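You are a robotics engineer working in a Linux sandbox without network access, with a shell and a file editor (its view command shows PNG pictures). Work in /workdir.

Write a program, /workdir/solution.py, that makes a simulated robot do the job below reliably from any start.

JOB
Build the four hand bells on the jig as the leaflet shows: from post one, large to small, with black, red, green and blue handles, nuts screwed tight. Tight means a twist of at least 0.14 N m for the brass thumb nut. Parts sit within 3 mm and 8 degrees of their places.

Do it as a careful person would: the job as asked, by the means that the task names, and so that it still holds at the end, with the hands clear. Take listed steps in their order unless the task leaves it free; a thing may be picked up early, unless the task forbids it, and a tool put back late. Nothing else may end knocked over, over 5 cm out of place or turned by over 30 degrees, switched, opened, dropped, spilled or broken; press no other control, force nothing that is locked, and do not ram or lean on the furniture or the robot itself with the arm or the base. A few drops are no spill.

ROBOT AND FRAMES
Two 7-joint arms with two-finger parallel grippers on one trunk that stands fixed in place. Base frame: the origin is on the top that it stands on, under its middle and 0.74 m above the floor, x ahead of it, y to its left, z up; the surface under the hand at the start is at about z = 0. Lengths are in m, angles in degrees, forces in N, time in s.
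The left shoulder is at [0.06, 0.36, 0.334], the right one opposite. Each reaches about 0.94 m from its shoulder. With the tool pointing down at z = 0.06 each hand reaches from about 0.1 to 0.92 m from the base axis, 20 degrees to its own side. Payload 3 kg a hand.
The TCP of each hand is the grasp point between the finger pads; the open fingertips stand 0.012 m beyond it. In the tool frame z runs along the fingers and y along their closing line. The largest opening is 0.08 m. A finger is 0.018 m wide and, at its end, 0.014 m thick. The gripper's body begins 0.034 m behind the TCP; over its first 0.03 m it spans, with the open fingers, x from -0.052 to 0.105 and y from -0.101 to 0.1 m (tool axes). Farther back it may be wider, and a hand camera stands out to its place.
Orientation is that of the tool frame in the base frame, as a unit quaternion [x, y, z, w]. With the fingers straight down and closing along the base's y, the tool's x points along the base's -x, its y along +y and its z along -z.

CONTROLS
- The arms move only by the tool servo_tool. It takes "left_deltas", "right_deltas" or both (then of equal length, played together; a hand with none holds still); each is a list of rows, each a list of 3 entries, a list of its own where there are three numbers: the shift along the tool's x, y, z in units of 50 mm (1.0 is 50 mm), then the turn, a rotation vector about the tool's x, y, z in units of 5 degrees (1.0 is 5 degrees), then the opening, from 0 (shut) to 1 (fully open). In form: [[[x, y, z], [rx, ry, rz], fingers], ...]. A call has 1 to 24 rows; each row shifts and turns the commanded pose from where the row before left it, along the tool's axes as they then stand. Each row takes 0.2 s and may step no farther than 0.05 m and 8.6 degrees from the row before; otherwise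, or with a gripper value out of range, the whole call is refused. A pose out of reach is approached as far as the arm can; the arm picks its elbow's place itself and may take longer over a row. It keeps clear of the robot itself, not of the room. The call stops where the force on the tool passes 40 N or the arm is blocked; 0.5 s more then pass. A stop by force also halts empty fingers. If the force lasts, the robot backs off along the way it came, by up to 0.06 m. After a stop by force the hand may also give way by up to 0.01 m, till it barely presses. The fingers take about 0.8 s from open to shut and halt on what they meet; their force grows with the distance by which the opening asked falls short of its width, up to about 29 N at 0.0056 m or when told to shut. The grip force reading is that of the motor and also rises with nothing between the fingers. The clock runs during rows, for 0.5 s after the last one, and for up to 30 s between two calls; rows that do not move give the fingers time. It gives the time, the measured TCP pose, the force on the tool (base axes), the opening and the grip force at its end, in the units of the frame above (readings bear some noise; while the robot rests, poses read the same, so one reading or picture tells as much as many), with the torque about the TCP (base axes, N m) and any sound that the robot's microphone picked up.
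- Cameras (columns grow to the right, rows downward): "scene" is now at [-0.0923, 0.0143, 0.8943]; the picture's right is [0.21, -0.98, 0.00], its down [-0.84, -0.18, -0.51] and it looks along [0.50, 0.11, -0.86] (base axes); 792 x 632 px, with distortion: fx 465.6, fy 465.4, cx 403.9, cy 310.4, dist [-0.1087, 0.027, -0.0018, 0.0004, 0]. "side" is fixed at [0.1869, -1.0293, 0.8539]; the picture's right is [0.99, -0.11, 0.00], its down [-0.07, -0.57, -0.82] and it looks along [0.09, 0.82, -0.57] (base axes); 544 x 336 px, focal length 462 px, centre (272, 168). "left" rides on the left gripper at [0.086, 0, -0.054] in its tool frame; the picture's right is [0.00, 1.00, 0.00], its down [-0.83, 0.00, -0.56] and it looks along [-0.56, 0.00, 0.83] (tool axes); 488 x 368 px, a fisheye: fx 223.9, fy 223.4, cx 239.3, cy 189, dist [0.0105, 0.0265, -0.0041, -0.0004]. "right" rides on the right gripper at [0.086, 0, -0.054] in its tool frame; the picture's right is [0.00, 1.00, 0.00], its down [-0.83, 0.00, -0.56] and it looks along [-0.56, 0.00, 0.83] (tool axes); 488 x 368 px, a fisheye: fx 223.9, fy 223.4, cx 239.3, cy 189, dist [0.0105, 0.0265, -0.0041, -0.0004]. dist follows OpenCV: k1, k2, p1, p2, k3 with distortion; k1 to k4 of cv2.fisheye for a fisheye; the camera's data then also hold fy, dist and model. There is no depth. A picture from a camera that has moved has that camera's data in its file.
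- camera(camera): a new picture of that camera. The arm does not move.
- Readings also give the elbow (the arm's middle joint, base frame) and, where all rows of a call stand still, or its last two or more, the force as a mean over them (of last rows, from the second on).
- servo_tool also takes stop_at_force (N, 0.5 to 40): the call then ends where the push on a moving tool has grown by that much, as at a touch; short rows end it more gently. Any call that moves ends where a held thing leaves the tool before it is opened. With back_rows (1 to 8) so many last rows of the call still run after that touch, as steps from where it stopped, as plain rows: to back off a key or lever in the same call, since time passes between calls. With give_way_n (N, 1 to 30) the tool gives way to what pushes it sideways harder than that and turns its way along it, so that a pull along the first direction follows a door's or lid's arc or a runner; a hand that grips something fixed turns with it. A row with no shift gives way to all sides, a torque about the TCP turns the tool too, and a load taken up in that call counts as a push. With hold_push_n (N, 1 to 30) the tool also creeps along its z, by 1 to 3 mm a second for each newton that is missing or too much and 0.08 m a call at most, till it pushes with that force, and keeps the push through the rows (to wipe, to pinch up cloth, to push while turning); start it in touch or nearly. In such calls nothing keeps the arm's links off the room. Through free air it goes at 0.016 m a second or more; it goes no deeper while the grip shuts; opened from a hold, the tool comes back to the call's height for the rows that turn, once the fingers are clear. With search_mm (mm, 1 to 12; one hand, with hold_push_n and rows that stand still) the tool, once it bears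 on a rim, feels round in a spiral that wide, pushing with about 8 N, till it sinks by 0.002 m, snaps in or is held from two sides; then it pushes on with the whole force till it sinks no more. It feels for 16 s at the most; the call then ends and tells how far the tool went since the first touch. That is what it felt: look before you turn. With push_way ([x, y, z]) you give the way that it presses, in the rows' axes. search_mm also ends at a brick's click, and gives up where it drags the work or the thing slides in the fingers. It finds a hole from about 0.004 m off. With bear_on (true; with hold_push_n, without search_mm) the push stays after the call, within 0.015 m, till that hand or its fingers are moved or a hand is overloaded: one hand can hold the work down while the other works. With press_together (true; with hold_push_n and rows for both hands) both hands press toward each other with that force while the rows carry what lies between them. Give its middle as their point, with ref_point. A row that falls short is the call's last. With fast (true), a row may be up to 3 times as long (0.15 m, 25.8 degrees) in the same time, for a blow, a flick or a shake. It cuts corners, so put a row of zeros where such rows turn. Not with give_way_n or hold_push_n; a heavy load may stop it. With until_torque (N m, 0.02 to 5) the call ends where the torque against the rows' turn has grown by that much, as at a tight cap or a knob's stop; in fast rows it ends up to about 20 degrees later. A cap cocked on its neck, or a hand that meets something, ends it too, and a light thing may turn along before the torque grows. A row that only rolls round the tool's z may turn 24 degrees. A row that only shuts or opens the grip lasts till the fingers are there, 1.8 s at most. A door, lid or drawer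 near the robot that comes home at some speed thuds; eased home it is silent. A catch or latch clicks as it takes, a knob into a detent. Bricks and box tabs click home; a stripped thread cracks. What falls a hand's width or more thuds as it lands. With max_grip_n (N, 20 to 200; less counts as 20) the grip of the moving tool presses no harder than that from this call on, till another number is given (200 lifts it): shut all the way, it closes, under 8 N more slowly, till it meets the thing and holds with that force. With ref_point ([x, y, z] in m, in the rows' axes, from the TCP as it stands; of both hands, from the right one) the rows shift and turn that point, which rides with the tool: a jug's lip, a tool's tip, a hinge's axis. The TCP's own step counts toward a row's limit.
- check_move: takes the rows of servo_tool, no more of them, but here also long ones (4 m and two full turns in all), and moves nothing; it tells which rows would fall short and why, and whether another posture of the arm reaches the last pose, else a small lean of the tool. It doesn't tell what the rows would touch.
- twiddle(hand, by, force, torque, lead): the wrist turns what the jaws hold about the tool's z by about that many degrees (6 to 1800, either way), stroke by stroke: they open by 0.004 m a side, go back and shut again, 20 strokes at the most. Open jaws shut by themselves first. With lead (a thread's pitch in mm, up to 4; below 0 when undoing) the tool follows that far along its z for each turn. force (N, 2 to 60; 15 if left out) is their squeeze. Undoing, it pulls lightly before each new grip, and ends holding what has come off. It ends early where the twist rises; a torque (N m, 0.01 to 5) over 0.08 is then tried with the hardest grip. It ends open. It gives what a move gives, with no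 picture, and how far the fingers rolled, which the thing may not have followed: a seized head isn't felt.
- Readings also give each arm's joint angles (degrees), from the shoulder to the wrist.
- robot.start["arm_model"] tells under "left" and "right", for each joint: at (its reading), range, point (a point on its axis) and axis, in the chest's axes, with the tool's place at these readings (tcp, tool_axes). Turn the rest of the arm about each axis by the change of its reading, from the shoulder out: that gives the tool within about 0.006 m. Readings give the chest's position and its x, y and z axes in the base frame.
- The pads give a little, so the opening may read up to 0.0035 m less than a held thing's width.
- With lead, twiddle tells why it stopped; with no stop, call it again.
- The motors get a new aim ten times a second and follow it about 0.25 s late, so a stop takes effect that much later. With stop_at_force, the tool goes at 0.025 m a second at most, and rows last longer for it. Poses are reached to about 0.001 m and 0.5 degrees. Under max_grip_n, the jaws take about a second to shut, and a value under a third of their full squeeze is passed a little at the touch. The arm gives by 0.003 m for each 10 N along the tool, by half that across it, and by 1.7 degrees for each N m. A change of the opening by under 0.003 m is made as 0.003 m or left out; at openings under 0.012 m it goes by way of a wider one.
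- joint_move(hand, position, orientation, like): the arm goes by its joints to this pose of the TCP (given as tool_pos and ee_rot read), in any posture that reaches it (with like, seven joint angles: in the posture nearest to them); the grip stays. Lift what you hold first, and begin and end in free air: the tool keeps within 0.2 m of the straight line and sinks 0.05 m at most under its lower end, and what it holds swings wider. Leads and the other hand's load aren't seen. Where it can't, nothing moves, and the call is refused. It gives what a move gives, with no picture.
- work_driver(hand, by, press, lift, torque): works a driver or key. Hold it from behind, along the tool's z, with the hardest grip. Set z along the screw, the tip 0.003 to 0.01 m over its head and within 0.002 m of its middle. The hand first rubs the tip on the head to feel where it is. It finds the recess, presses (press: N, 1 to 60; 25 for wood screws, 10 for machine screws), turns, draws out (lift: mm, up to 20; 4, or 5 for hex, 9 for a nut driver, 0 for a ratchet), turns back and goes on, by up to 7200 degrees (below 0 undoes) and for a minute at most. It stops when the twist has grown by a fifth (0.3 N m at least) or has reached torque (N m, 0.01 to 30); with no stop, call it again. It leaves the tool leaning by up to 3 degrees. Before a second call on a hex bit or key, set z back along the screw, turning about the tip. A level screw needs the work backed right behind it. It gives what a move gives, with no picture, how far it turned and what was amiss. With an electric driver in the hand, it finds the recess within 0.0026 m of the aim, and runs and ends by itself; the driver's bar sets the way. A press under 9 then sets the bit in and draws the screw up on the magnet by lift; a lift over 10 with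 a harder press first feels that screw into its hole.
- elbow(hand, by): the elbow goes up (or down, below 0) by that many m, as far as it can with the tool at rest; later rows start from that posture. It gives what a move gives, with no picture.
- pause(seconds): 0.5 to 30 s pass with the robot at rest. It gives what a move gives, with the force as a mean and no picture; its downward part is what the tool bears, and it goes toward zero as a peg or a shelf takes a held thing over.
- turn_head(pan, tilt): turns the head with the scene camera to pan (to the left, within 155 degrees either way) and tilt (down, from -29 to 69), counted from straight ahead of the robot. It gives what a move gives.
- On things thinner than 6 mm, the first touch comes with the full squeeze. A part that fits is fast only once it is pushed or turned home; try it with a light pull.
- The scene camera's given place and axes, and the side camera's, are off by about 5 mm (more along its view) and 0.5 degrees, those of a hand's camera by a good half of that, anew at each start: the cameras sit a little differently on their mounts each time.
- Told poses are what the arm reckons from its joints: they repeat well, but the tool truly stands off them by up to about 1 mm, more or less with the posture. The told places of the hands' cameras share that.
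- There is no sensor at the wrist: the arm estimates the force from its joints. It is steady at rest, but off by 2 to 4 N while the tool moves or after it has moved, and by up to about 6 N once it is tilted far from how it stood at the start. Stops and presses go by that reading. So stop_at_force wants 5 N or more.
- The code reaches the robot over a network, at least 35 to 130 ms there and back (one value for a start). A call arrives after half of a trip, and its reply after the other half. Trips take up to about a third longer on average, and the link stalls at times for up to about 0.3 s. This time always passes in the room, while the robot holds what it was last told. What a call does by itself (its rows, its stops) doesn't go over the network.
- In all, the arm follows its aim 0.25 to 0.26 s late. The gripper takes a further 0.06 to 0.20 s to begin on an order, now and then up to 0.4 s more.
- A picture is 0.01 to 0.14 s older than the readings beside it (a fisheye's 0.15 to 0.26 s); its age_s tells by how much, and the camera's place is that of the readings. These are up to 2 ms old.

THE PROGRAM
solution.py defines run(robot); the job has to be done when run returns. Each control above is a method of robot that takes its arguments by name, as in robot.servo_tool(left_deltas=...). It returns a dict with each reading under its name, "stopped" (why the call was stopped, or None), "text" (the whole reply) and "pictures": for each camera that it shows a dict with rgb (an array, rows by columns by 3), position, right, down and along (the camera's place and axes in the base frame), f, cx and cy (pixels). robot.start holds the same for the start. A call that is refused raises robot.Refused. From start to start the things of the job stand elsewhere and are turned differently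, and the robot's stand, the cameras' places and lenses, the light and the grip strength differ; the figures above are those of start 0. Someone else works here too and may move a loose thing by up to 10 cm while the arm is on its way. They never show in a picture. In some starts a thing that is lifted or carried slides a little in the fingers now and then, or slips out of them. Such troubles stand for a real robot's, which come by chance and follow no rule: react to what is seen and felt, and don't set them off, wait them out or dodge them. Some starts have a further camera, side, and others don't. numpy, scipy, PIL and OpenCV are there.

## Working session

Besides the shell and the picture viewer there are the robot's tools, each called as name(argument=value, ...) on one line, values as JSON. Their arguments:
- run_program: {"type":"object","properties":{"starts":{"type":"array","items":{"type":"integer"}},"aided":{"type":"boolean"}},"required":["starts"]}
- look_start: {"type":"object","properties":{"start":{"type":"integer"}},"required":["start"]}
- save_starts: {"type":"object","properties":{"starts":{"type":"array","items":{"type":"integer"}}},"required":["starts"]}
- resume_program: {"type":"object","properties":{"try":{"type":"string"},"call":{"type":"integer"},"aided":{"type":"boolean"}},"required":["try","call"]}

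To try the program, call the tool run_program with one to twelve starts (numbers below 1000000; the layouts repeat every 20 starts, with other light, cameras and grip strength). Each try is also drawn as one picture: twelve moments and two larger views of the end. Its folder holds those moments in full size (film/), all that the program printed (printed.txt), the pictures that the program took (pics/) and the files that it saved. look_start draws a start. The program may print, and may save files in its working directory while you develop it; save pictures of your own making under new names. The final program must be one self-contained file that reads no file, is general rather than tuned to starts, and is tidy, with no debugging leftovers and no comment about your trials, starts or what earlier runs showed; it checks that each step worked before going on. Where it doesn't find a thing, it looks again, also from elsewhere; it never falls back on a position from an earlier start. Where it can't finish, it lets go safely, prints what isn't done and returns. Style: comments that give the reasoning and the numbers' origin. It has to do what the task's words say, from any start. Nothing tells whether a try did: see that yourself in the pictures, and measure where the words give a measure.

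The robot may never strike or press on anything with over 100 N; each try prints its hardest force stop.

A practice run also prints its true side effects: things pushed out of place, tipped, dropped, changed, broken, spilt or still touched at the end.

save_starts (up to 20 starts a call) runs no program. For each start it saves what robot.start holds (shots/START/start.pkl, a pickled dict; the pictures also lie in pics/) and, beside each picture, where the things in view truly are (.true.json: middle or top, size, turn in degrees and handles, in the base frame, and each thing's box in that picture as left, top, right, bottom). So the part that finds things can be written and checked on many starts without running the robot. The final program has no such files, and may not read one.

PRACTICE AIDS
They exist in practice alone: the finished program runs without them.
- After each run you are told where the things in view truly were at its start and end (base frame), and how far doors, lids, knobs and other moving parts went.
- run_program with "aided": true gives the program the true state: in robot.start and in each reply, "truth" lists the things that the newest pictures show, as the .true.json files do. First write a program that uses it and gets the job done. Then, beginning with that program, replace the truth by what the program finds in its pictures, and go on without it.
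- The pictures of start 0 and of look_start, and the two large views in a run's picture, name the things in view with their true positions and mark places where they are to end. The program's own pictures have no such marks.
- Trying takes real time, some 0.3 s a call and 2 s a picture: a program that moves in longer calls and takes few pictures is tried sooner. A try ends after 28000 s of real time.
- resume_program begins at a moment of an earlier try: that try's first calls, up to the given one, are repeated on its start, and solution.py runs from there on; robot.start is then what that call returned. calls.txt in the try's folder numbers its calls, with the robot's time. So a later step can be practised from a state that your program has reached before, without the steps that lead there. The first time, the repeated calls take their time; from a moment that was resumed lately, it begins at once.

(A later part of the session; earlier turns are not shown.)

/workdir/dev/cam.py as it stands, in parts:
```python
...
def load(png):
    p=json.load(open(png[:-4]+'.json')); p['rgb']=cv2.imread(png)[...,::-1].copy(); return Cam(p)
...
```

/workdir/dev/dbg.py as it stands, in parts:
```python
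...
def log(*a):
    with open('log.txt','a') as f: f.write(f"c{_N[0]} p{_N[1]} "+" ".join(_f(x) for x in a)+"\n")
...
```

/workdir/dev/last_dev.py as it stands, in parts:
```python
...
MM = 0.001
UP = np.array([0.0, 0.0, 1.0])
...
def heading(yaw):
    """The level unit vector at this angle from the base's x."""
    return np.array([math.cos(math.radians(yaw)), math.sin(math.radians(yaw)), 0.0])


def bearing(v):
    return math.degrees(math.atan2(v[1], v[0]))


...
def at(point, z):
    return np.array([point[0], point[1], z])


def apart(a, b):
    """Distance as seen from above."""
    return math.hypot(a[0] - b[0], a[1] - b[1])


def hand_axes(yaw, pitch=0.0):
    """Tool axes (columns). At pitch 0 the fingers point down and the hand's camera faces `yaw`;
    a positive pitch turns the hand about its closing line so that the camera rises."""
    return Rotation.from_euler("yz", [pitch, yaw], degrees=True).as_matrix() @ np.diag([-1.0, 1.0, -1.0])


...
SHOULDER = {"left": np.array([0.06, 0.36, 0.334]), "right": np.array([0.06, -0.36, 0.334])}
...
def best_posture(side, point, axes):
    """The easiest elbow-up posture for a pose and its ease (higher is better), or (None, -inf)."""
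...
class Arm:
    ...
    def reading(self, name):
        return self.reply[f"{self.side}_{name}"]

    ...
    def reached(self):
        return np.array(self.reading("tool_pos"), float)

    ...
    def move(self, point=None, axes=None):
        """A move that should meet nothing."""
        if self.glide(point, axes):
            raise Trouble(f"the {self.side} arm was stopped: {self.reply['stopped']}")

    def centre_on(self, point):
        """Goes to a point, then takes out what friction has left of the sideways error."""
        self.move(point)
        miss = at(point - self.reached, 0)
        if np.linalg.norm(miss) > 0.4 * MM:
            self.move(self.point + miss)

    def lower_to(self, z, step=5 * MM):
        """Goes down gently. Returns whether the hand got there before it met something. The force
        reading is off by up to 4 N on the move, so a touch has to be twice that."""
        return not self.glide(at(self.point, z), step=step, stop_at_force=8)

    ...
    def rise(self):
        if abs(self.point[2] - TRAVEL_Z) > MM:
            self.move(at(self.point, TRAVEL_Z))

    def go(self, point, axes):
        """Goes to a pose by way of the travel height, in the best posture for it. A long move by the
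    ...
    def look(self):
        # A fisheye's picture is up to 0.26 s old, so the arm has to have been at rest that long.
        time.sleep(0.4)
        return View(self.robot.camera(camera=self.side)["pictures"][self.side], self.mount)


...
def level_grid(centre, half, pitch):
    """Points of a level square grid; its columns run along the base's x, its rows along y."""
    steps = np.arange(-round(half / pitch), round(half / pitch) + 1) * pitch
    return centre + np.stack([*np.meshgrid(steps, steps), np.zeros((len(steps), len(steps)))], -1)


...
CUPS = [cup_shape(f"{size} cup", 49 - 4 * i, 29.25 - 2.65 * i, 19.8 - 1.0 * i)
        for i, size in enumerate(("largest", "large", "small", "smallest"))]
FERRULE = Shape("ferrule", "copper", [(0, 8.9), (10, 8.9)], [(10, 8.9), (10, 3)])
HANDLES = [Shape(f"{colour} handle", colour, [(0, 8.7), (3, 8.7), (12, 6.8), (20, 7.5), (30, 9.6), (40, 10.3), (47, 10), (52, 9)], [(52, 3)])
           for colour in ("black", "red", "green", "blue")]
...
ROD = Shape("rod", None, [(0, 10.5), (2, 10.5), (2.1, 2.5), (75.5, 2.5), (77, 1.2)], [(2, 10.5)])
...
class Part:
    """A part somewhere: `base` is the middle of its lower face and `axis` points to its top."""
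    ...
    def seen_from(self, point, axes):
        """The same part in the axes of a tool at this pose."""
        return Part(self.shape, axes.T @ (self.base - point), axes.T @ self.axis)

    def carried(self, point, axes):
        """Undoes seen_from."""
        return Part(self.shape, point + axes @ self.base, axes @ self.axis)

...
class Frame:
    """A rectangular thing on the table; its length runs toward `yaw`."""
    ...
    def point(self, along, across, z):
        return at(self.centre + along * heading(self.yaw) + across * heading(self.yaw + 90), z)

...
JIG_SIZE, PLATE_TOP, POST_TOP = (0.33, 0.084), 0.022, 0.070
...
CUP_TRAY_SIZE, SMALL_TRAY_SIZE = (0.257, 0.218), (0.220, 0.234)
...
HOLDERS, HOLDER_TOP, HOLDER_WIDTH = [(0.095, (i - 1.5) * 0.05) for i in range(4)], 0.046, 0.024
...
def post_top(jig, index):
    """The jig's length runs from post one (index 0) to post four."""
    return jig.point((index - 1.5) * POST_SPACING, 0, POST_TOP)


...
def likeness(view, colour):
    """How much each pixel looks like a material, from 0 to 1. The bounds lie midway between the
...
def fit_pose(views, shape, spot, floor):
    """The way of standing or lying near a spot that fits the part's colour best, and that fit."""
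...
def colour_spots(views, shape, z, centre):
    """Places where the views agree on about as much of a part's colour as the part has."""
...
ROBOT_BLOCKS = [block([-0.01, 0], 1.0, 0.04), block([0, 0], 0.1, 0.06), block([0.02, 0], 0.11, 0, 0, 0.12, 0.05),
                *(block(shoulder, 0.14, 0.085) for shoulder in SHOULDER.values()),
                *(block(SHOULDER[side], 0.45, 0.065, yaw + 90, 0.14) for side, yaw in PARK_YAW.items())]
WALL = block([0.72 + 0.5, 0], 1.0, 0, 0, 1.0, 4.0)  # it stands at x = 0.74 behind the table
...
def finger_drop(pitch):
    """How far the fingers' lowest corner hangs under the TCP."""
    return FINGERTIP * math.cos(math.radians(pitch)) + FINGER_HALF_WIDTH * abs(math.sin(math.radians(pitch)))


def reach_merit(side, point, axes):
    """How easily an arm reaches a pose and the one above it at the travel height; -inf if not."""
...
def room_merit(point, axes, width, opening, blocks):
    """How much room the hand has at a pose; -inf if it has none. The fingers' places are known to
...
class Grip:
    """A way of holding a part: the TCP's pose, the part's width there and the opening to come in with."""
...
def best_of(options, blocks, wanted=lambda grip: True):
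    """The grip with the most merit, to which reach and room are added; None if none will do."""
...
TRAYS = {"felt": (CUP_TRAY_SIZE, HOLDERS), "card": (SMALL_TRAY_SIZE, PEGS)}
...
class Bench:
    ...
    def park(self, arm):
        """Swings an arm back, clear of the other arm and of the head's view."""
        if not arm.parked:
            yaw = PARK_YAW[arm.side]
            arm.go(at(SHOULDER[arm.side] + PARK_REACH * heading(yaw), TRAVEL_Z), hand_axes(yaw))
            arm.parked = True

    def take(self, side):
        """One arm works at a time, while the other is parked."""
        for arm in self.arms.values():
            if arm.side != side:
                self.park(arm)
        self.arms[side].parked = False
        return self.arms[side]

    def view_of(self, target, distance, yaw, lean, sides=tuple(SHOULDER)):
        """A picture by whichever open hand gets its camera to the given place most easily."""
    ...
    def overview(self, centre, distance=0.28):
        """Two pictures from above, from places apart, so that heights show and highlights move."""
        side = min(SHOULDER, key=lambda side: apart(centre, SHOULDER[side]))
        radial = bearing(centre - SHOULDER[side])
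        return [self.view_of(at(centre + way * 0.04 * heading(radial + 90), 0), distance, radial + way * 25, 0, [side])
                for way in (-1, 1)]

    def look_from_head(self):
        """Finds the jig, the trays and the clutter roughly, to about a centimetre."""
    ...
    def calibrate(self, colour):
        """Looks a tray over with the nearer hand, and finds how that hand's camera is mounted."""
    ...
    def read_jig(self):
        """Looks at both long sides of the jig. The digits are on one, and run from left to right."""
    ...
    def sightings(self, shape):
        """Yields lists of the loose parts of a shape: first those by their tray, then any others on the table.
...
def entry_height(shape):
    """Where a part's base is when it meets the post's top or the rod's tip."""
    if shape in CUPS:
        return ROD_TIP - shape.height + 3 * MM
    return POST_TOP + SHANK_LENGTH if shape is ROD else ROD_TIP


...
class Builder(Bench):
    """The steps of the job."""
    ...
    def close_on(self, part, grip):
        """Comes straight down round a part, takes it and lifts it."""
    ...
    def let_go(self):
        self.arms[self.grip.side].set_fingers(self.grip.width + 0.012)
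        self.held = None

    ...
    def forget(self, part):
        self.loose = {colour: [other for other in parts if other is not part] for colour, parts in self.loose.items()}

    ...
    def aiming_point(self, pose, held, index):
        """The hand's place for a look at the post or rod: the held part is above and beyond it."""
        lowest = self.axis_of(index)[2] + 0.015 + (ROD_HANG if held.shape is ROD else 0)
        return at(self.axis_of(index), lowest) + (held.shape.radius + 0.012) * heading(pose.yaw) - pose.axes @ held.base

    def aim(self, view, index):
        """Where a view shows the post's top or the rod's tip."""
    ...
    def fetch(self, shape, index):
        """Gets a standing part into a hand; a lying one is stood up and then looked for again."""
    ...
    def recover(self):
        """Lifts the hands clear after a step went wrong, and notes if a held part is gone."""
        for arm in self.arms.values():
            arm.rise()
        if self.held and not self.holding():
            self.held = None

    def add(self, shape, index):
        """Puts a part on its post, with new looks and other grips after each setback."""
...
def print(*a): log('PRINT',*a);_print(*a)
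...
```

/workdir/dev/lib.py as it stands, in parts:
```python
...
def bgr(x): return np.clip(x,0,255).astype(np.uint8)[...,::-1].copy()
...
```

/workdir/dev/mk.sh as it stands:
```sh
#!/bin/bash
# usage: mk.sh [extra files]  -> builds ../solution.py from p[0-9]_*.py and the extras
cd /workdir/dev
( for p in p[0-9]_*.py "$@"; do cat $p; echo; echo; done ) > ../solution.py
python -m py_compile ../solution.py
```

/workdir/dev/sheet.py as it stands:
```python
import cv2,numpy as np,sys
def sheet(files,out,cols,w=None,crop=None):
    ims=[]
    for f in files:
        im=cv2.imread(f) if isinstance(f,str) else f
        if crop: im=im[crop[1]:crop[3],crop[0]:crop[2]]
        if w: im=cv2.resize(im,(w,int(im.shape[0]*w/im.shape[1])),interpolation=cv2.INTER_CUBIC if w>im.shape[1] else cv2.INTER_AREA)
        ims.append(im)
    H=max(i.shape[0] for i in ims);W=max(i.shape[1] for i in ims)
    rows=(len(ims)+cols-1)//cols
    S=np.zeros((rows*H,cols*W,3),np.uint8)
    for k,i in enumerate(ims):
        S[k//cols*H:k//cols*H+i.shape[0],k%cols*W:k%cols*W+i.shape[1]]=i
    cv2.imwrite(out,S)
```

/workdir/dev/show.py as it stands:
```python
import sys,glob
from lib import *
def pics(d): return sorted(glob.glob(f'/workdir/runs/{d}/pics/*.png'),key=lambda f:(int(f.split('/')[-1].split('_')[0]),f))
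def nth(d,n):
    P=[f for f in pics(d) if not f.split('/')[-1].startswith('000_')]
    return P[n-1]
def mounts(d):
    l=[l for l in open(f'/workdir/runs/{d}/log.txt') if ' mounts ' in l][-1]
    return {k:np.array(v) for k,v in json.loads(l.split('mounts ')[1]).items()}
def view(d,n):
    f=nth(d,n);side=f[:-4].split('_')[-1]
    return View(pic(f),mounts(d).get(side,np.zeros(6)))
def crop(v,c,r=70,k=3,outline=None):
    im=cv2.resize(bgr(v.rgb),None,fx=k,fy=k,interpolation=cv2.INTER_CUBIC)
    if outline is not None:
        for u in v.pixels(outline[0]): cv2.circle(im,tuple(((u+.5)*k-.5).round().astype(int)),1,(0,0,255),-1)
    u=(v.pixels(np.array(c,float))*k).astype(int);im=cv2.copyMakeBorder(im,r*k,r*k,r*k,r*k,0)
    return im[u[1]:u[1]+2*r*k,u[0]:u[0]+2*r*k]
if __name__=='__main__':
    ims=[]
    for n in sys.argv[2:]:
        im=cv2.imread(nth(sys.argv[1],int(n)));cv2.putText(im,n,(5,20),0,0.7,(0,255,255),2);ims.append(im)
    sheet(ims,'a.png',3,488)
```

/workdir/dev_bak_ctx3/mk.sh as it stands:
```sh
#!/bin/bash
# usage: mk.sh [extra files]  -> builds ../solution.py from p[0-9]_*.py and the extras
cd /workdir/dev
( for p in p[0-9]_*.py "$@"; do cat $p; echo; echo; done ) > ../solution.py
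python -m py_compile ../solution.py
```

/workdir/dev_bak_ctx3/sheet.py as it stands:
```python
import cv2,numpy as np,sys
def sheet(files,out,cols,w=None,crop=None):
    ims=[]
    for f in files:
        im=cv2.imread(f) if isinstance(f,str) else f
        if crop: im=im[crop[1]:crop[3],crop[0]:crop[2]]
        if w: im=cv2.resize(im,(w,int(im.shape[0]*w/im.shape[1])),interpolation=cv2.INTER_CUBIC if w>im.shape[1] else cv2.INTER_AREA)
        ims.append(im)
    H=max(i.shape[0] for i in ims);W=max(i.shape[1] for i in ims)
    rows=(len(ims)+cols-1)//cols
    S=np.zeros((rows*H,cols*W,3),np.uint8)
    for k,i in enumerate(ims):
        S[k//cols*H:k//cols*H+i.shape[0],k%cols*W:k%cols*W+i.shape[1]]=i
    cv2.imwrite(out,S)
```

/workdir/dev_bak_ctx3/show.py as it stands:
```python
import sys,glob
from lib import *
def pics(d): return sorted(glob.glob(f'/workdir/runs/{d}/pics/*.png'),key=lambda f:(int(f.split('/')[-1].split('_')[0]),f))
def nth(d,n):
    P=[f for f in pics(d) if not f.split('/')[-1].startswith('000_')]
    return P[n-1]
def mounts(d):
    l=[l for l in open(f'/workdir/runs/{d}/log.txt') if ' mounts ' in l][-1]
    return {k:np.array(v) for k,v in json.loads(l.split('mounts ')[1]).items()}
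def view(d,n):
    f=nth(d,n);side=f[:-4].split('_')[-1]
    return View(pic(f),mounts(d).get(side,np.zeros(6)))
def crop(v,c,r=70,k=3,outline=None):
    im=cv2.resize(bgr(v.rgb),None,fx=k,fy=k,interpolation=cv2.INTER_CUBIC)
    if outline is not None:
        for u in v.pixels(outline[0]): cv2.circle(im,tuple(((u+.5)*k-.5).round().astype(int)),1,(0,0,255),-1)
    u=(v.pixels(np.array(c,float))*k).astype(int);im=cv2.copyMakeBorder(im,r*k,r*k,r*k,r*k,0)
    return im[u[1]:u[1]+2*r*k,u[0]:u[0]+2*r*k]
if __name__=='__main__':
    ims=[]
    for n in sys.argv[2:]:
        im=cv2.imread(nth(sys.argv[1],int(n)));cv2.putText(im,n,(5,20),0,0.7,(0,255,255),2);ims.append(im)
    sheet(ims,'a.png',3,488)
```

View /workdir/dev/a.png

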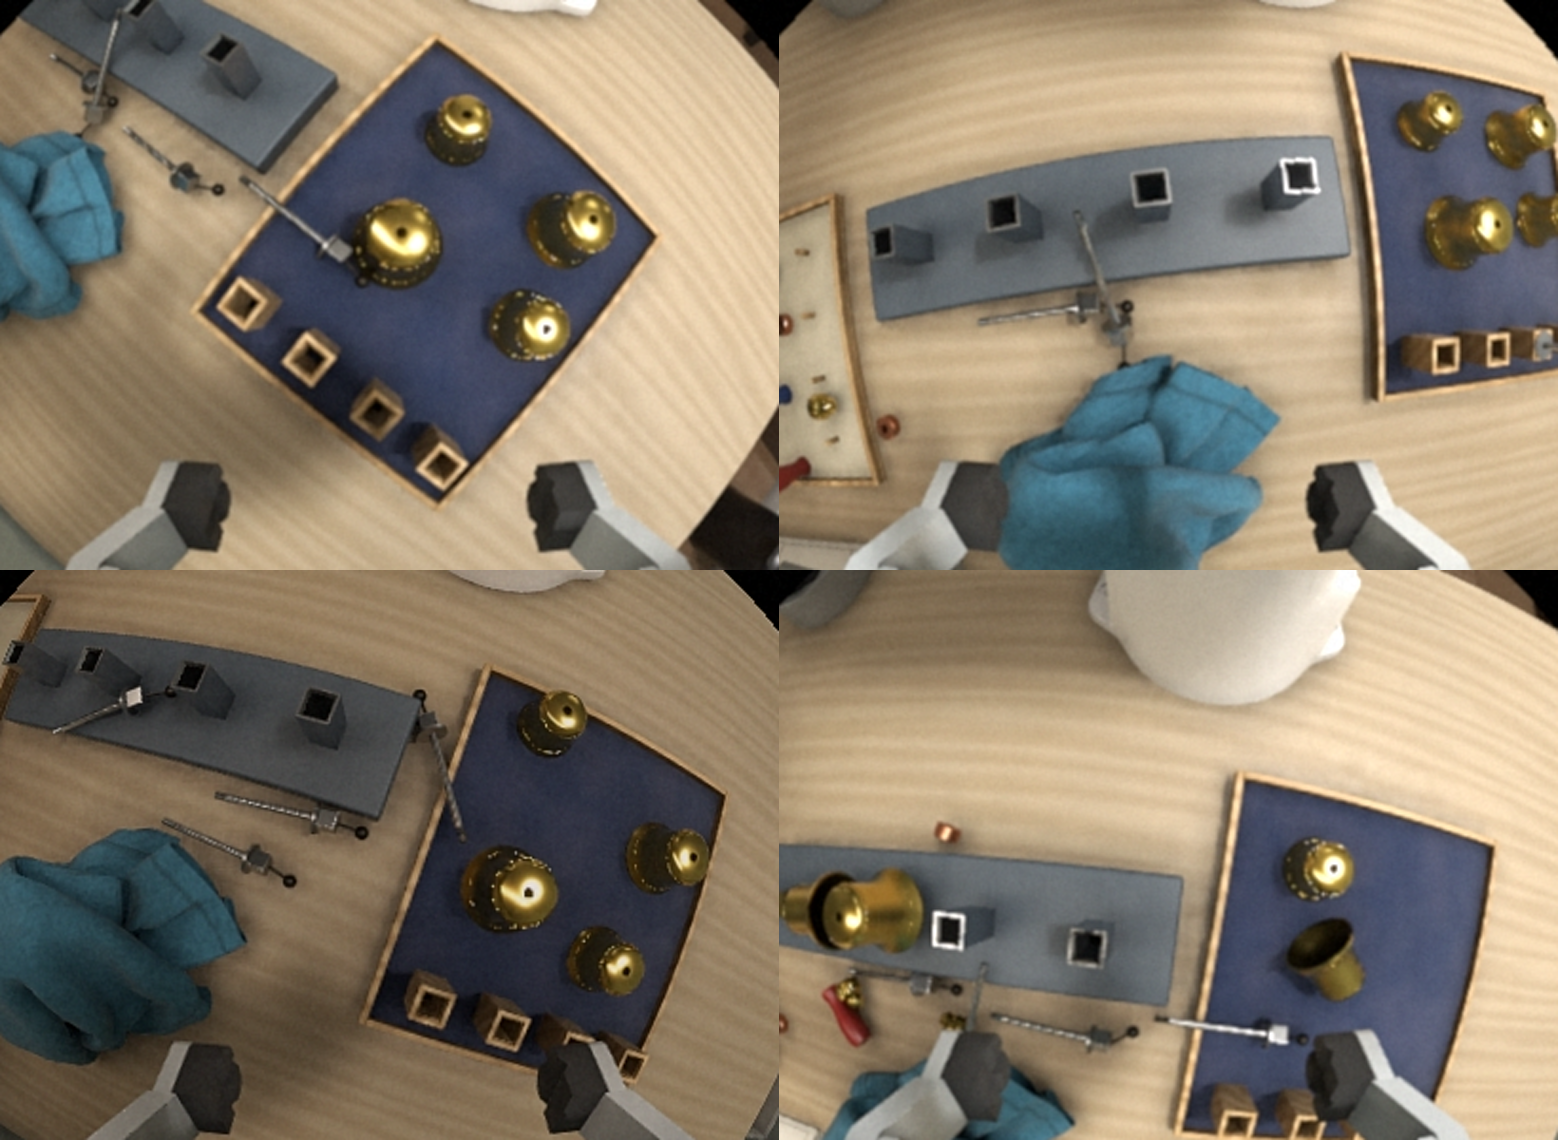

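```bash
cd /workdir/dev; grep -a "^c423 p71 stock" ../runs/024_start2/log.txt; python - <<'E'
from show import *
d='024_start2';vs=[view(d,70),view(d,71)]
for sh in HANDLES[:1]:
  for z in (.015,.045):
    for s in colour_spots(vs,sh,z,np.array([.325,-.12,0])):
        p,f=fit_pose(vs,sh,s,.006);print(z,s*1e3,p.base*1e3,p.axis,round(f,2))
ims=[bgr(v.rgb) for v in vs]+[cv2.cvtColor(np.uint8(likeness(v,'black')*255),cv2.COLOR_GRAY2BGR) for v in vs]
cv2.imwrite('a.png',np.vstack([np.hstack(ims[:2]),np.hstack(ims[2:])]))
E
```

```text
c423 p71 stock (325.5,-121.5,0.0) 0.2000 ferrule@(357.6,-21.6,6.0) nut@(260.0,-96.0,6.0) nut@(302.9,-97.4,16.4)ax66/90 nut@(260.0,-148.0,6.0) nut@(310.5,-178.1,16.4)ax-83/90 blue handle@(242.0,-251.0,0.0) ferrule@(349.3,-81.9,6.0) ferrule@(367.4,-221.5,6.0) ferrule@(421.1,-199.7,6.0) green handle@(236.5,10.0,0.0)
0.015 [316.   22.5  15. ] [284.04  22.86  16.3 ] [ 1.   -0.05  0.  ] 0.52
0.015 [274.   22.5  15. ] [259.   21.5  16.3] [1. 0. 0.] 0.46
0.015 [ 365.5 -169.5   15. ] [ 363.5 -165.5    6. ] [0. 0. 1.] 0.44
0.015 [293.5  79.5  15. ] [298.67 115.31  16.3 ] [-0.12 -0.99  0.  ] 0.24
0.045 [ 524.5 -295.5   45. ] [ 527.5 -297.5    6. ] [0. 0. 1.] 0.09
0.045 [314.5   6.   45. ] [347.4   16.73  16.3 ] [-1.    0.09  0.  ] 0.33
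0.045 [ 362.5 -165.    45. ] [ 363.5 -166.     6. ] [0. 0. 1.] 0.45
0.045 [ 524.5 -319.5   45. ] [ 513.54 -341.71   16.3 ] [0.88 0.47 0.  ] 0.09
0.045 [278.5   7.5  45. ] [259.54  21.86  16.3 ] [ 1.   -0.05  0.  ] 0.47
0.045 [296.5  60.   45. ] [296.5  63.    6. ] [0. 0. 1.] 0.28
0.045 [ 524.5 -240.    45. ] [ 524.5  -221.48   16.3 ] [ 0.5  -0.87  0.  ] 0.06
```

View /workdir/dev/a.png

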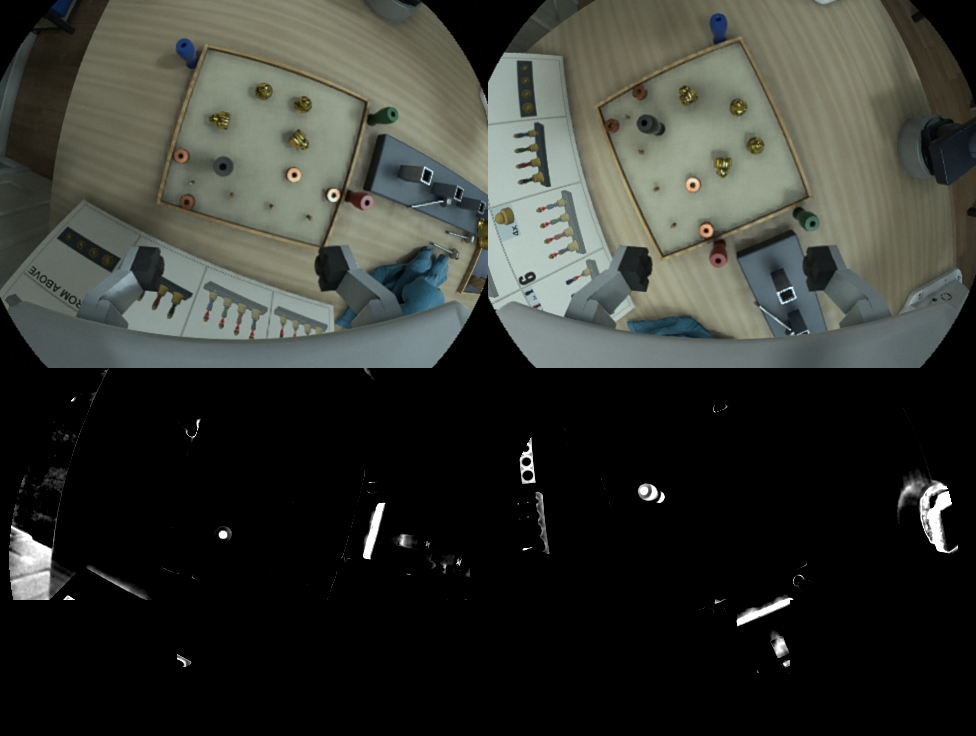

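```bash
cd /workdir/dev
cat > t.py <<'E'
from lib import *
p=np.array([.2373,.4403,.029])
blocks=np.array([*ROBOT_BLOCKS,WALL])
for side in SHOULDER:
  for pitch in (0,15,30,45,-15,-30):
    row=[]
    for yaw in range(0,360,30):
        A=hand_axes(yaw,pitch)
        e=[best_posture(side,at(p,z),A)[1] for z in (p[2],.27)]
        r=room_merit(p,A,.034,.046,blocks)
        row.append('/'.join('  x' if v==-math.inf else f'{v:3.0f}' for v in (*e,r)))
    print(side[0],f'{pitch:3d}',' '.join(row))
E
python t.py; python - <<'E'
import json,glob,pickle,numpy as np
for s in range(20):
    f=glob.glob(f'/workdir/shots/{s}/pics/*scene*.true.json')
    if not f: print(s,'none');continue
    T=json.load(open(f[0]));T=T if isinstance(T,list) else T.get('things',T)
    j=[t for t in T if 'jig' in t['name']]
    c=[np.hypot(t['centre'][0]-.06,t['centre'][1]-.36) for t in T if 'cup' in t['name']]
    print(s,j[0]['centre'][:2] if j else None,j[0]['yaw'] if j else None,np.round(c,2))
E
```

```text
l   0   x/  x/  x   x/  x/  x   x/  x/  x   x/  x/  x   x/  x/  x   x/  x/  x   x/  x/  x   x/  x/  x   x/  x/  x   x/  x/  x   x/  x/  x   x/  x/  x
l  15   x/ -0/  x   x/  1/  x   x/ -1/  x   x/ -7/  x   x/  x/  x   x/  x/  x   x/  x/  x   x/  x/  x   x/  x/  x   x/  x/  x   x/  x/  x   x/ -4/  x
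l  30   6/ 23/  x   9/ 26/  x   5/ 19/ 50 -13/  4/  x   x/  x/  x   x/  x/  x   x/  x/  x   x/  x/  x   x/  x/  x   x/  x/  x   x/ -5/  x  -5/ 11/ 56
l  45  32/ 39/ 66  36/ 39/ 66  28/ 36/ 66  15/ 17/  x   x/ -7/  x   x/  x/  x   x/  x/  x   x/  x/  x   x/  x/  x   x/  x/  x   4/  3/  x  21/ 25/ 66
l -15   x/  x/  x   x/  x/  x   x/  x/  x   x/  x/  x   x/  x/  x   x/ -4/  x   x/ -0/ 73   x/  1/ 77   x/ -2/ 77   x/ -7/  x   x/  x/  x   x/  x/  x
l -30   x/  x/  x   x/  x/  x   x/  x/  x   x/  x/  x   x/ -5/  x  -5/  9/ 56   6/ 19/ 72   9/ 26/ 72   5/ 19/ 72 -13/  4/  x   x/  x/  x   x/  x/  x
r   0   x/  x/  x   x/  x/  x   x/  x/  x   x/  x/  x   x/  x/  x   x/  x/  x   x/  x/  x   x/  x/  x   x/  x/  x   x/  x/  x   x/  x/  x   x/  x/  x
r  15   x/  x/  x   x/  x/  x   x/  x/  x   x/  x/  x   x/  x/  x   x/  x/  x   x/  x/  x   x/  x/  x  28/ 31/  x  16/ 15/  x   x/  x/  x   x/  x/  x
r  30   x/  x/  x   x/  x/  x   x/  x/ 50   x/  x/  x   x/  x/  x   x/  x/  x   x/  x/  x  26/ 36/  x  31/ 38/  x  21/ 20/  x   9/ -4/  x   x/  x/ 56
r  45   x/  x/ 66   x/  x/ 66   x/  x/ 66   x/  x/  x   x/  x/  x   x/  x/  x   x/  x/  x  23/ 34/  x  23/ 35/  x  19/ 25/  x  25/ 15/  x   x/  2/ 66
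r -15   x/  x/  x   x/  x/  x  28/ 31/  x  29/ 34/  x  10/ 10/  x   x/  x/  x   x/  x/ 73   x/  x/ 77   x/  x/ 77   x/  x/  x   x/  x/  x   x/  x/  x
r -30   x/  x/  x  26/ 36/  x  31/ 38/  x  32/ 38/  x  28/ 37/  x   x/  x/ 56   x/  x/ 72   x/  x/ 72   x/  x/ 72   x/  x/  x   x/  x/  x   x/  x/  x
0 [0.295, 0.19] -90.0 [0.3  0.28 0.34 0.19]
1 [0.295, 0.19] -90.0 [0.28 0.25 0.32 0.19]
2 [0.295, 0.19] -90.0 [0.3  0.3  0.36 0.19]
3 [0.273, 0.18] -91.0 [0.3  0.28 0.34 0.21]
4 [0.295, 0.19] -90.0 [0.3  0.26 0.34 0.22]
5 [0.295, 0.19] -90.0 [0.31 0.35 0.2 ]
6 [0.247, 0.184] -114.0 [0.3  0.27 0.36 0.22]
7 [0.295, 0.19] -90.0 [0.3  0.27 0.35 0.24]
8 [0.233, 0.096] 105.0 [0.29 0.22 0.3  0.19]
9 [0.295, 0.19] -90.0 [0.32 0.27 0.34 0.21]
10 [0.225, 0.089] -64.0 [0.28 0.2  0.31 0.2 ]
11 [0.295, 0.19] -90.0 [0.29 0.27 0.37 0.2 ]
12 [0.295, 0.19] -90.0 [0.3  0.27 0.34 0.19]
13 [0.213, 0.096] -123.0 [0.29 0.24 0.3  0.2 ]
14 [0.217, 0.185] 87.0 [0.3  0.26 0.36 0.21]
15 [0.248, 0.097] 106.0 [0.29 0.24 0.31 0.2 ]
16 [0.214, 0.103] 130.0 [0.29 0.21 0.32 0.18]
17 [0.331, 0.193] 90.0 [0.3  0.27 0.34 0.25]
18 [0.26, 0.201] 85.0 [0.3  0.27 0.35 0.2 ]
19 [0.295, 0.19] -90.0 [0.28 0.27 0.35 0.19]
```

```bash
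cd /workdir/dev; cat > x.py <<'E'
import random
def near3(b,c,tag):
    side=min(SHOULDER,key=lambda s:apart(c,SHOULDER[s]));r=bearing(c-SHOULDER[side])
    for turn,lean in ((0,0),(90,28),(-90,28)):
        try: b.view_of(c,0.17,r+turn,lean);log('NEAR',tag,c)
        except Trouble as t: print(t)
def _run(robot):
    b=Builder(robot);b.look_from_head()
    for c in TRAYS: b.calibrate(c)
    b.read_jig();tray=b.trays['felt']
    for k,(pitch,roll) in enumerate([(-45,0),(-45,20),(-55,45),(45,30)]):
      try:
        rod=next(b.sightings(ROD))[0]
        opts=[Grip('left',rod.base+0.062*UP,tray.yaw+90*m+roll,pitch,0.005,0.017) for m in range(4)]
        g=best_of(opts,b.blocks([rod]));log('grip',g)
        if not g: continue
        a=b.take('left');a.opening=g.opening;a.go(g.point+0.06*UP,g.axes);b.close_on(rod,g);b.forget(rod)
        a.look();log('INHAND',pitch,roll)
        held=b.held;index=3
        base=post_top(b.jig,index)
        opts=[replace(g,point=base-hand_axes(y,pitch)@held.base,yaw=y) for y in b.jig.yaw+np.arange(0,360,90)]
        pose=best_of(opts,b.blocks());log('pose',pose)
        a.go(b.aiming_point(pose,held,index),pose.axes)
        target=b.aim(a.look(),index);log('INHAND',pitch,roll)
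        def peck(f,s,turn):
            A=hand_axes(pose.yaw+turn,pitch)
            entry=at(target,entry_height(ROD))-A@held.base+MM*(f*heading(pose.yaw)+s*heading(pose.yaw+90))
            a.move(at(entry,max(a.point[2],entry[2]+4*MM)),A);a.centre_on(entry+4*MM*UP);a.lower_to(entry[2]-7.5*MM,step=2*MM)
            log('peck',f,s,turn,a.reached-entry,a.reading('ft_force'))
            if turn==0 and f==0 and s==0: a.look()
            d=a.reached[2]-entry[2];a.move(at(a.point,entry[2]+4*MM));return d
        for f,s in ((0,0),(1.5,0),(3,0),(-1.5,0),(-3,0),(0,1.5),(0,3),(0,0.01)): peck(f,s,0)
        if roll:
            for turn in range(5,roll+16,5): peck(0,0,turn)
        a.rise()
        spot=np.array([[.2,.0,0],[.42,.06,0],[.18,.14,0],[.3,.33,0]][k]);spot[2]=0
        p2=pitch+96 if pitch<0 else pitch-96
        if k!=3:
            opts=[replace(g,point=spot+(finger_drop(p2)+1.5*MM)*UP,yaw=y,pitch=p2) for y in range(0,360,15)]
            lay=best_of(opts,b.blocks());log('lay',lay)
            if lay:
                a.go(lay.point+0.03*UP,lay.axes);a.lower_to(lay.point[2]);b.let_go();a.move(a.point+0.06*UP)
                near3(b,held.carried(lay.point,lay.axes).base*[1,1,0]+0.008*UP,'laid');continue
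        a.go(at(tray.point(*HOLDERS[1],0),0.2)+[0.004,0.01,0],hand_axes(0));b.let_go()
      except Trouble as t: print(t);b.recover()
    b.placing=lambda *a:True
    random.seed(int(b.jig.centre[0]*1e4))
    for shape in CUPS[:3]+HANDLES[:3]+[FERRULE]*2:
        try:
            for k in range(3):
                b.fetch(shape,0)
                if b.held: break
            a=b.arms[b.grip.side];t=b.trays['felt' if shape in CUPS else 'card']
            P=t.point(random.uniform(-.08,.08),random.choice((-1,1))*(t.width/2+random.uniform(-.015,.01)),random.uniform(.12,.27))
            a.go(P,hand_axes(b.grip.yaw,b.grip.pitch+random.uniform(0,25)));b.let_go()
            log('DROP',shape.name,P)
            b.overview(at(P,0))
            T=robot.camera(camera=a.side)['truth'];key=shape.name.split()[-1]
            T=[x for x in T if key in x['name']];c=np.array(min(T,key=lambda x:apart(x['centre'],P))['centre'])
            near3(b,c,shape.name)
        except (Trouble,ValueError) as t: print(t);b.recover()
    for a in b.arms.values(): b.park(a)
    robot.camera(camera='scene')
E
./mk.sh dbg.py x.py
```

```text
(no output)
```

run_program(starts=[4], aided=true)

```text
start 4: the program ran to its end; ended at 721 s after 515 calls; force stops 0; side effects: none; picture: runs/025_start4/film.png
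truly, at the start (base frame, m): hand bell jig middle [0.295, 0.19, 0.035], turned -90.0 degrees; clapper rod middle [0.43, 0.57, 0.078], turned -90.0 degrees; bell cup middle [0.35, 0.447, 0.031], turned 90.0 degrees; copper ferrule middle [0.366, 0.018, 0.005], turned -54.0 degrees; black bell handle middle [0.376, -0.191, 0.032], turned -101.0 degrees; clapper rod middle [0.43, 0.52, 0.078], turned -90.0 degrees; bell cup middle [0.247, 0.544, 0.029], turned 8.0 degrees; copper ferrule middle [0.328, -0.064, 0.011], turned 30.0 degrees; red bell handle middle [0.395, -0.044, 0.032], turned 90.0 degrees; clapper rod middle [0.43, 0.47, 0.078], turned -90.0 degrees; bell cup middle [0.35, 0.543, 0.027], turned 90.0 degrees; copper ferrule middle [0.305, -0.213, 0.011], turned -37.0 degrees; green bell handle middle [0.205, -0.122, 0.026], turned 0.0 degrees; clapper rod middle [0.43, 0.42, 0.078], turned -90.0 degrees; bell cup middle [0.252, 0.459, 0.025], turned -53.0 degrees; copper ferrule middle [0.205, -0.003, 0.005], turned -116.0 degrees
truly, at the end (base frame, m): hand bell jig middle [0.295, 0.19, 0.035], turned -90.0 degrees; clapper rod middle [0.43, 0.57, 0.078], turned -90.0 degrees; bell cup middle [0.392, 0.619, 0.034], turned 87.0 degrees; copper ferrule middle [0.367, 0.017, 0.005], turned -54.0 degrees; black bell handle middle [0.349, 0.019, 0.016], turned 0.0 degrees; clapper rod middle [0.43, 0.52, 0.078], turned -90.0 degrees; bell cup middle [0.369, 0.341, 0.021], turned -8.0 degrees; copper ferrule middle [0.328, -0.064, 0.011], turned 30.0 degrees; red bell handle middle [0.395, -0.045, 0.032], turned 83.0 degrees; clapper rod middle [0.361, 0.475, 0.013], turned -125.0 degrees; bell cup middle [0.304, 0.432, 0.025], turned 32.0 degrees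; copper ferrule middle [0.381, -0.035, 0.015], turned 29.0 degrees; green bell handle middle [0.33, 0.006, 0.026], turned -21.0 degrees; clapper rod middle [0.427, 0.502, 0.017], turned -81.0 degrees; bell cup middle [0.252, 0.459, 0.025], turned -53.0 degrees; copper ferrule middle [0.205, -0.003, 0.005], turned -116.0 degrees
the left arm cannot reach [0.317 0.072 0.183]
the right arm was stopped: stopped in row 3 (right hand): the held thing left the tool; the commanded pose is now the measured one
a finger met something beside the ferrule
```

```bash
cd /workdir; grep -a "peck\|grip\|pose\|INHAND\|lay\|NEAR\|DROP\|PRINT\|gap\|aim" runs/025_start4/log.txt | cut -c1-130
```

```text
c75 p13 grip <l (430.2,419.6,108.0) y180 p-45 o12 m95>
c83 p13 gap rod@(430.2,419.6,46.0) 0.0046 <l (430.2,419.6,108.0) y180 p-45 o12 m95>
c85 p14 INHAND -45 0
c85 p14 pose <l (294.6,72.5,132.0) y180 p-45 o12 m200>
c89 p15 aim 3 (294.6,72.5,70.0) (1.8,0.6,0.0) 0.6473
c89 p15 INHAND -45 0
c93 p15 peck 0 0 0 (-0.8,-0.1,-7.7) [-2.1, -1.6, -0.4]
c99 p16 peck 1.5000 0 0 (-0.2,-0.1,-8.2) [0.4, -1.3, 0.2]
c104 p16 peck 3 0 0 (0.6,-0.2,-8.7) [2.2, -0.5, -1.1]
c109 p16 peck -1.5000 0 0 (0.6,-0.2,0.1) [-0.1, -0.7, -0.1]
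c113 p16 peck -3 0 0 (0.2,-0.9,0.1) [0.1, -0.6, -1.7]
c118 p16 peck 0 1.5000 0 (-0.8,0.3,-7.6) [-2.3, 0.0, 0.1]
c122 p16 peck 0 3 0 (-0.4,0.4,-7.8) [-1.2, 1.9, 1.0]
c126 p16 peck 0 0.0100 0 (-0.4,-0.1,-8.2) [-0.4, -2.0, -0.4]
c128 p16 lay None
c140 p18 grip None
c148 p20 grip None
c156 p22 grip <l (429.0,469.1,108.0) y300 p45 o12 m105>
c164 p22 gap rod@(429.0,469.1,46.0) 0.0046 <l (429.0,469.1,108.0) y300 p45 o12 m105>
c166 p23 INHAND 45 30
c166 p23 pose <l (294.1,72.5,132.8) y-0 p45 o12 m210>
c166 p23 PRINT the left arm cannot reach [0.317 0.072 0.183]
c182 p26 gap largest cup@(350.1,447.0,6.0) 0.0404 <l (350.1,447.0,41.0) y60 p15 o12 m110>
c187 p26 DROP largest cup (405.4,612.9,154.5)
c200 p30 NEAR largest cup (392.0,619.0,35.0)
c205 p31 NEAR largest cup (392.0,619.0,35.0)
c209 p32 NEAR largest cup (392.0,619.0,35.0)
c226 p35 gap large cup@(247.2,544.2,6.0) 0.0373 <l (247.2,544.2,37.0) y30 p30 o12 m105>
c230 p35 DROP large cup (377.5,383.4,180.3)
c243 p39 NEAR large cup (369.0,341.0,21.0)
c255 p40 NEAR large cup (369.0,341.0,21.0)
c259 p41 NEAR large cup (369.0,341.0,21.0)
c284 p44 gap small cup@(350.6,543.3,6.0) 0.0349 <l (350.6,543.3,33.0) y30 p0 o12 m105>
c288 p44 DROP small cup (352.1,396.4,174.3)
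c301 p48 NEAR small cup (369.0,341.0,21.0)
c313 p49 NEAR small cup (369.0,341.0,21.0)
c317 p50 NEAR small cup (369.0,341.0,21.0)
c337 p53 gap black handle@(376.8,-191.0,6.0) 0.0216 <r (376.8,-191.0,46.0) y0 p0 o12 m117>
c341 p53 DROP black handle (338.9,-13.5,134.5)
c356 p57 NEAR black handle (349.0,19.0,16.0)
c360 p58 NEAR black handle (349.0,19.0,16.0)
c364 p59 NEAR black handle (349.0,19.0,16.0)
c400 p66 gap red handle@(395.7,-43.9,6.0) 0.0218 <r (395.7,-43.9,46.0) y30 p0 o12 m117>
c401 p66 PRINT the right arm was stopped: stopped in row 3 (right hand): the held thing left the tool; the commanded pose is now t
c419 p69 gap green handle@(205.6,-122.0,0.0) 0.0203 <r (205.6,-122.0,40.0) y0 p30 o12 m105>
c424 p69 DROP green handle (335.0,-10.3,217.6)
c438 p73 NEAR green handle (330.0,6.0,26.0)
c442 p74 NEAR green handle (330.0,6.0,26.0)
c446 p75 NEAR green handle (330.0,6.0,26.0)
c463 p78 PRINT a finger met something beside the ferrule
c481 p81 gap ferrule@(305.9,-213.3,6.0) 0.0176 <r (305.9,-213.3,21.4) y90 p15 o12 m106>
c486 p81 DROP ferrule (385.0,-11.5,240.1)
c499 p85 NEAR ferrule (381.0,-35.0,15.0)
c504 p86 NEAR ferrule (381.0,-35.0,15.0)
c508 p87 NEAR ferrule (381.0,-35.0,15.0)
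```

```bash
cd /workdir/dev; grep -a "^c4[56][0-9] " ../runs/025_start4/log.txt | cut -c1-420; python - <<'E'
from show import *
d='025_start4';ims=[]
for n in (14,15,16,23):
    v=view(d,n);ims.append(cv2.resize(bgr(v.rgb)[90:340,170:310],None,fx=3,fy=3,interpolation=cv2.INTER_CUBIC))
cv2.imwrite('a.png',np.hstack(ims))
E
```

```text
c455 p77 tray 0.6177
c455 p77 stock (325.5,-123.0,0.0) 0.0000 nut@(348.1,-121.9,16.4)ax114/90 ferrule@(367.6,17.6,0.0) nut@(260.0,-44.5,6.0) nut@(408.7,-194.2,16.4)ax-60/90 blue handle@(396.0,-96.0,6.0) ferrule@(328.3,-65.0,6.0) ferrule@(305.9,-213.7,6.0) nut@(319.7,-28.3,16.4)ax45/90 ferrule@(204.7,-3.0,0.0) ferrule@(390.9,-50.4,14.9)ax51/90 green handle@(305.5,15.0,10.3)ax0/90 ferrule@(349.8,0.5,0.0)
c455 p77 chosen ferrule@(367.6,17.6,0.0) None
c455 p77 chosen ferrule@(328.3,-65.0,6.0) <r (328.3,-65.0,19.5) y120 p0 o12 m114>
c458 p77 hover <r (328.3,-65.0,19.5) y120 p0 o12 m114>
c459 p78 recognise ferrule@(328.3,-65.0,6.0) ferrule@(328.2,-63.9,6.0) 0.7406 0.1743
c463 p78 STOP servo_tool stopped in row 3 (right hand): touch l
c463 p78 PRINT a finger met something beside the ferrule
```

View /workdir/dev/a.png

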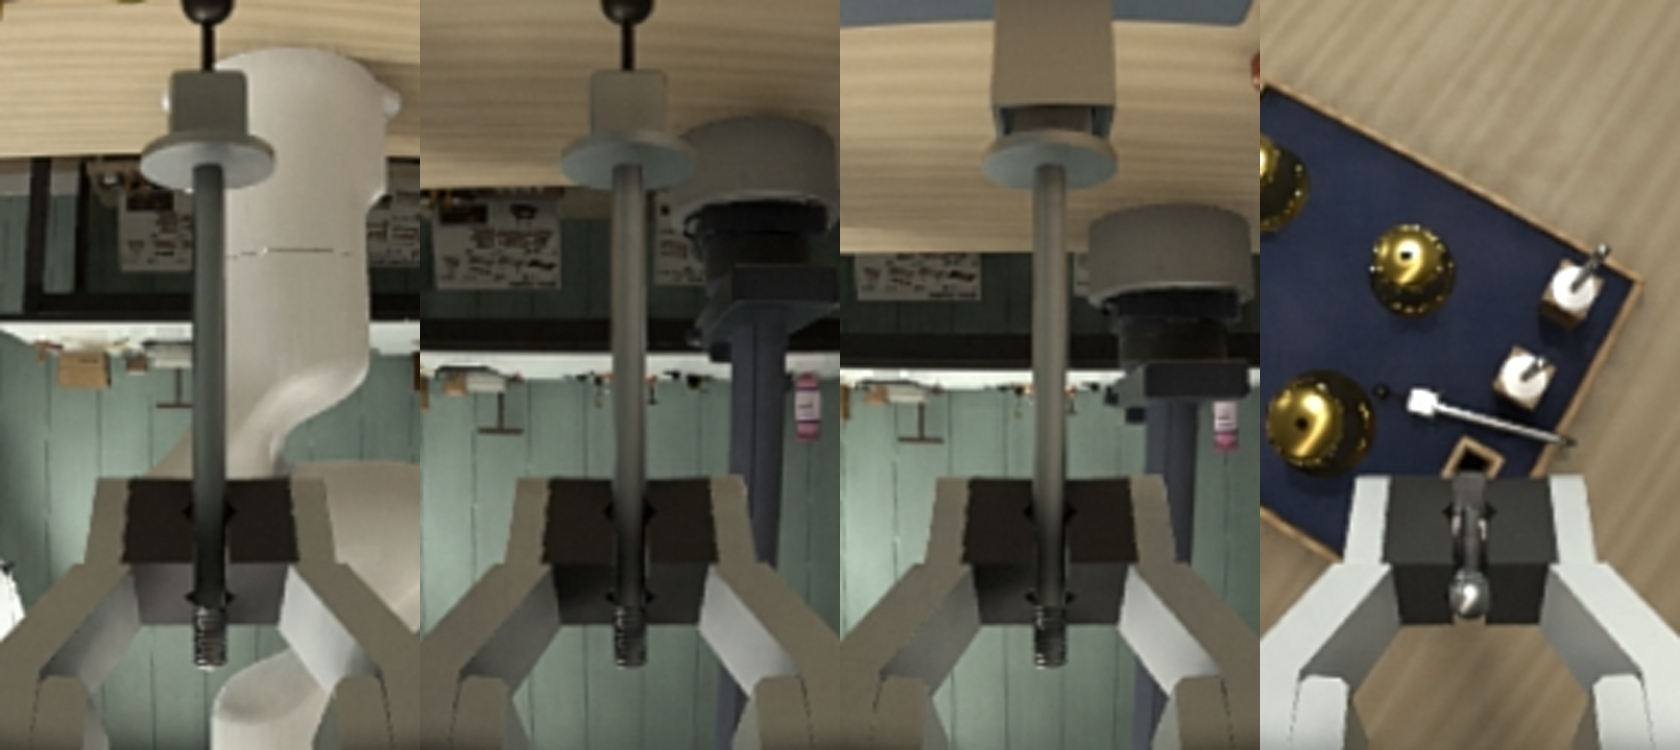

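```bash
cd /workdir/dev; cat > lay.py <<'E'
from lib import *
def truth(s):
    T=[]
    for f in glob.glob(f'/workdir/shots/{s}/pics/*.true.json'):
        t=json.load(open(f));t=t if isinstance(t,list) else t.get('things',t)
        T+=[x for x in t if all(x['centre']!=y['centre'] for y in T)]
    return T
class FakeArm:
    def __init__(s,side): s.side=side;s.parked=False
def bench(s):
    T=truth(s);b=Builder.__new__(Builder)
    b.arms={k:FakeArm(k) for k in SHOULDER};b.failed_grips=[];b.failed_parts=[];b.bells=[[] for _ in range(4)];b.loose={c:[] for c in TRAYS};b.held=None
    j=[t for t in T if 'jig' in t['name']][0];b.jig=Frame(at(j['centre'],0),j['yaw'],*JIG_SIZE)
    R=[t for t in T if 'rod' in t['name']];yaw=R[0]['yaw']+90
    c=np.mean([r['centre'] for r in R],0)
    b.trays={'felt':Frame(at(c-0.095*heading(yaw),0),yaw,*CUP_TRAY_SIZE),'card':Frame(np.array([.325,-.122,0]),0,*SMALL_TRAY_SIZE)}
    g=level_grid(np.array([.6,0,0]),.4,.02).reshape(-1,3)
    b.clutter=np.array([[x,y,min(.23,1.25*(x-.48))] for x,y,_ in g if .5<=x<.7 and -.35<y<.05]+[[x,y,min(.23,1.25*(x-.40))] for x,y,_ in g if np.hypot(x-.51,y-.19)<.09])
    for t in T:
        if 'cup' in t['name']:
            b.loose['felt'].append(Part(CUPS[round((0.049-t['size'][2])/.004)],at(t['centre'],t['foot_top_z'][0]),UP))
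    return b,T
E
cat > t.py <<'E'
from lay import *
for s in (0,1,3,6,8,10,13,14,15,16,17,18):
    b,T=bench(s);out=[]
    for i in range(3): b.bells[i]=[Part(ROD,post_top(b.jig,i),UP)]
    bl=b.blocks()
    def cover(side,tops,pitch):
        A=hand_axes(0,pitch);held=Part(ROD,-0.059*UP,UP).seen_from(np.zeros(3),A)
        ok=set()
        for top in tops:
            for yaw in range(0,360,10):
                g=Grip(side,top+0.059*UP,yaw,pitch,.005,.017)
                if best_of([g],bl) and reach_merit(side,g.point+0.05*UP+0.022*heading(yaw),g.axes)>-math.inf: ok.add(yaw)
        return len({y%90 for y in ok}),len(ok)
    for pitch in (-51,-70):
        out.append(f"p{pitch} post L{cover('left',[post_top(b.jig,3)],pitch)} R{cover('right',[post_top(b.jig,3)],pitch)} hold L{cover('left',[b.trays['felt'].point(*h,HOLDER_TOP) for h in HOLDERS],pitch)}")
    print(s,*out,flush=True)
E
python t.py
```

```text
0 p-51 post L(8, 10) R(8, 10) hold L(9, 21) p-70 post L(9, 11) R(5, 5) hold L(9, 15)
1 p-51 post L(8, 10) R(8, 10) hold L(9, 18) p-70 post L(9, 11) R(5, 5) hold L(9, 18)
3 p-51 post L(8, 10) R(8, 9) hold L(9, 21) p-70 post L(9, 12) R(5, 5) hold L(9, 15)
6 p-51 post L(8, 10) R(4, 4) hold L(9, 21) p-70 post L(9, 11) R(4, 4) hold L(9, 15)
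8 p-51 post L(5, 5) R(5, 6) hold L(9, 18) p-70 post L(5, 5) R(4, 4) hold L(9, 16)
10 p-51 post L(9, 13) R(7, 8) hold L(9, 18) p-70 post L(9, 16) R(8, 9) hold L(9, 15)
13 p-51 post L(8, 9) R(3, 3) hold L(9, 19) p-70 post L(9, 10) R(2, 2) hold L(9, 18)
14 p-51 post L(4, 5) R(4, 4) hold L(9, 21) p-70 post L(4, 4) R(2, 2) hold L(9, 15)
15 p-51 post L(5, 5) R(5, 6) hold L(9, 16) p-70 post L(5, 5) R(4, 4) hold L(9, 15)
16 p-51 post L(6, 6) R(3, 3) hold L(9, 18) p-70 post L(1, 1) R(0, 0) hold L(9, 16)
17 p-51 post L(8, 13) R(5, 5) hold L(9, 21) p-70 post L(7, 7) R(0, 0) hold L(9, 15)
18 p-51 post L(7, 7) R(3, 3) hold L(9, 21) p-70 post L(6, 6) R(0, 0) hold L(9, 16)
```

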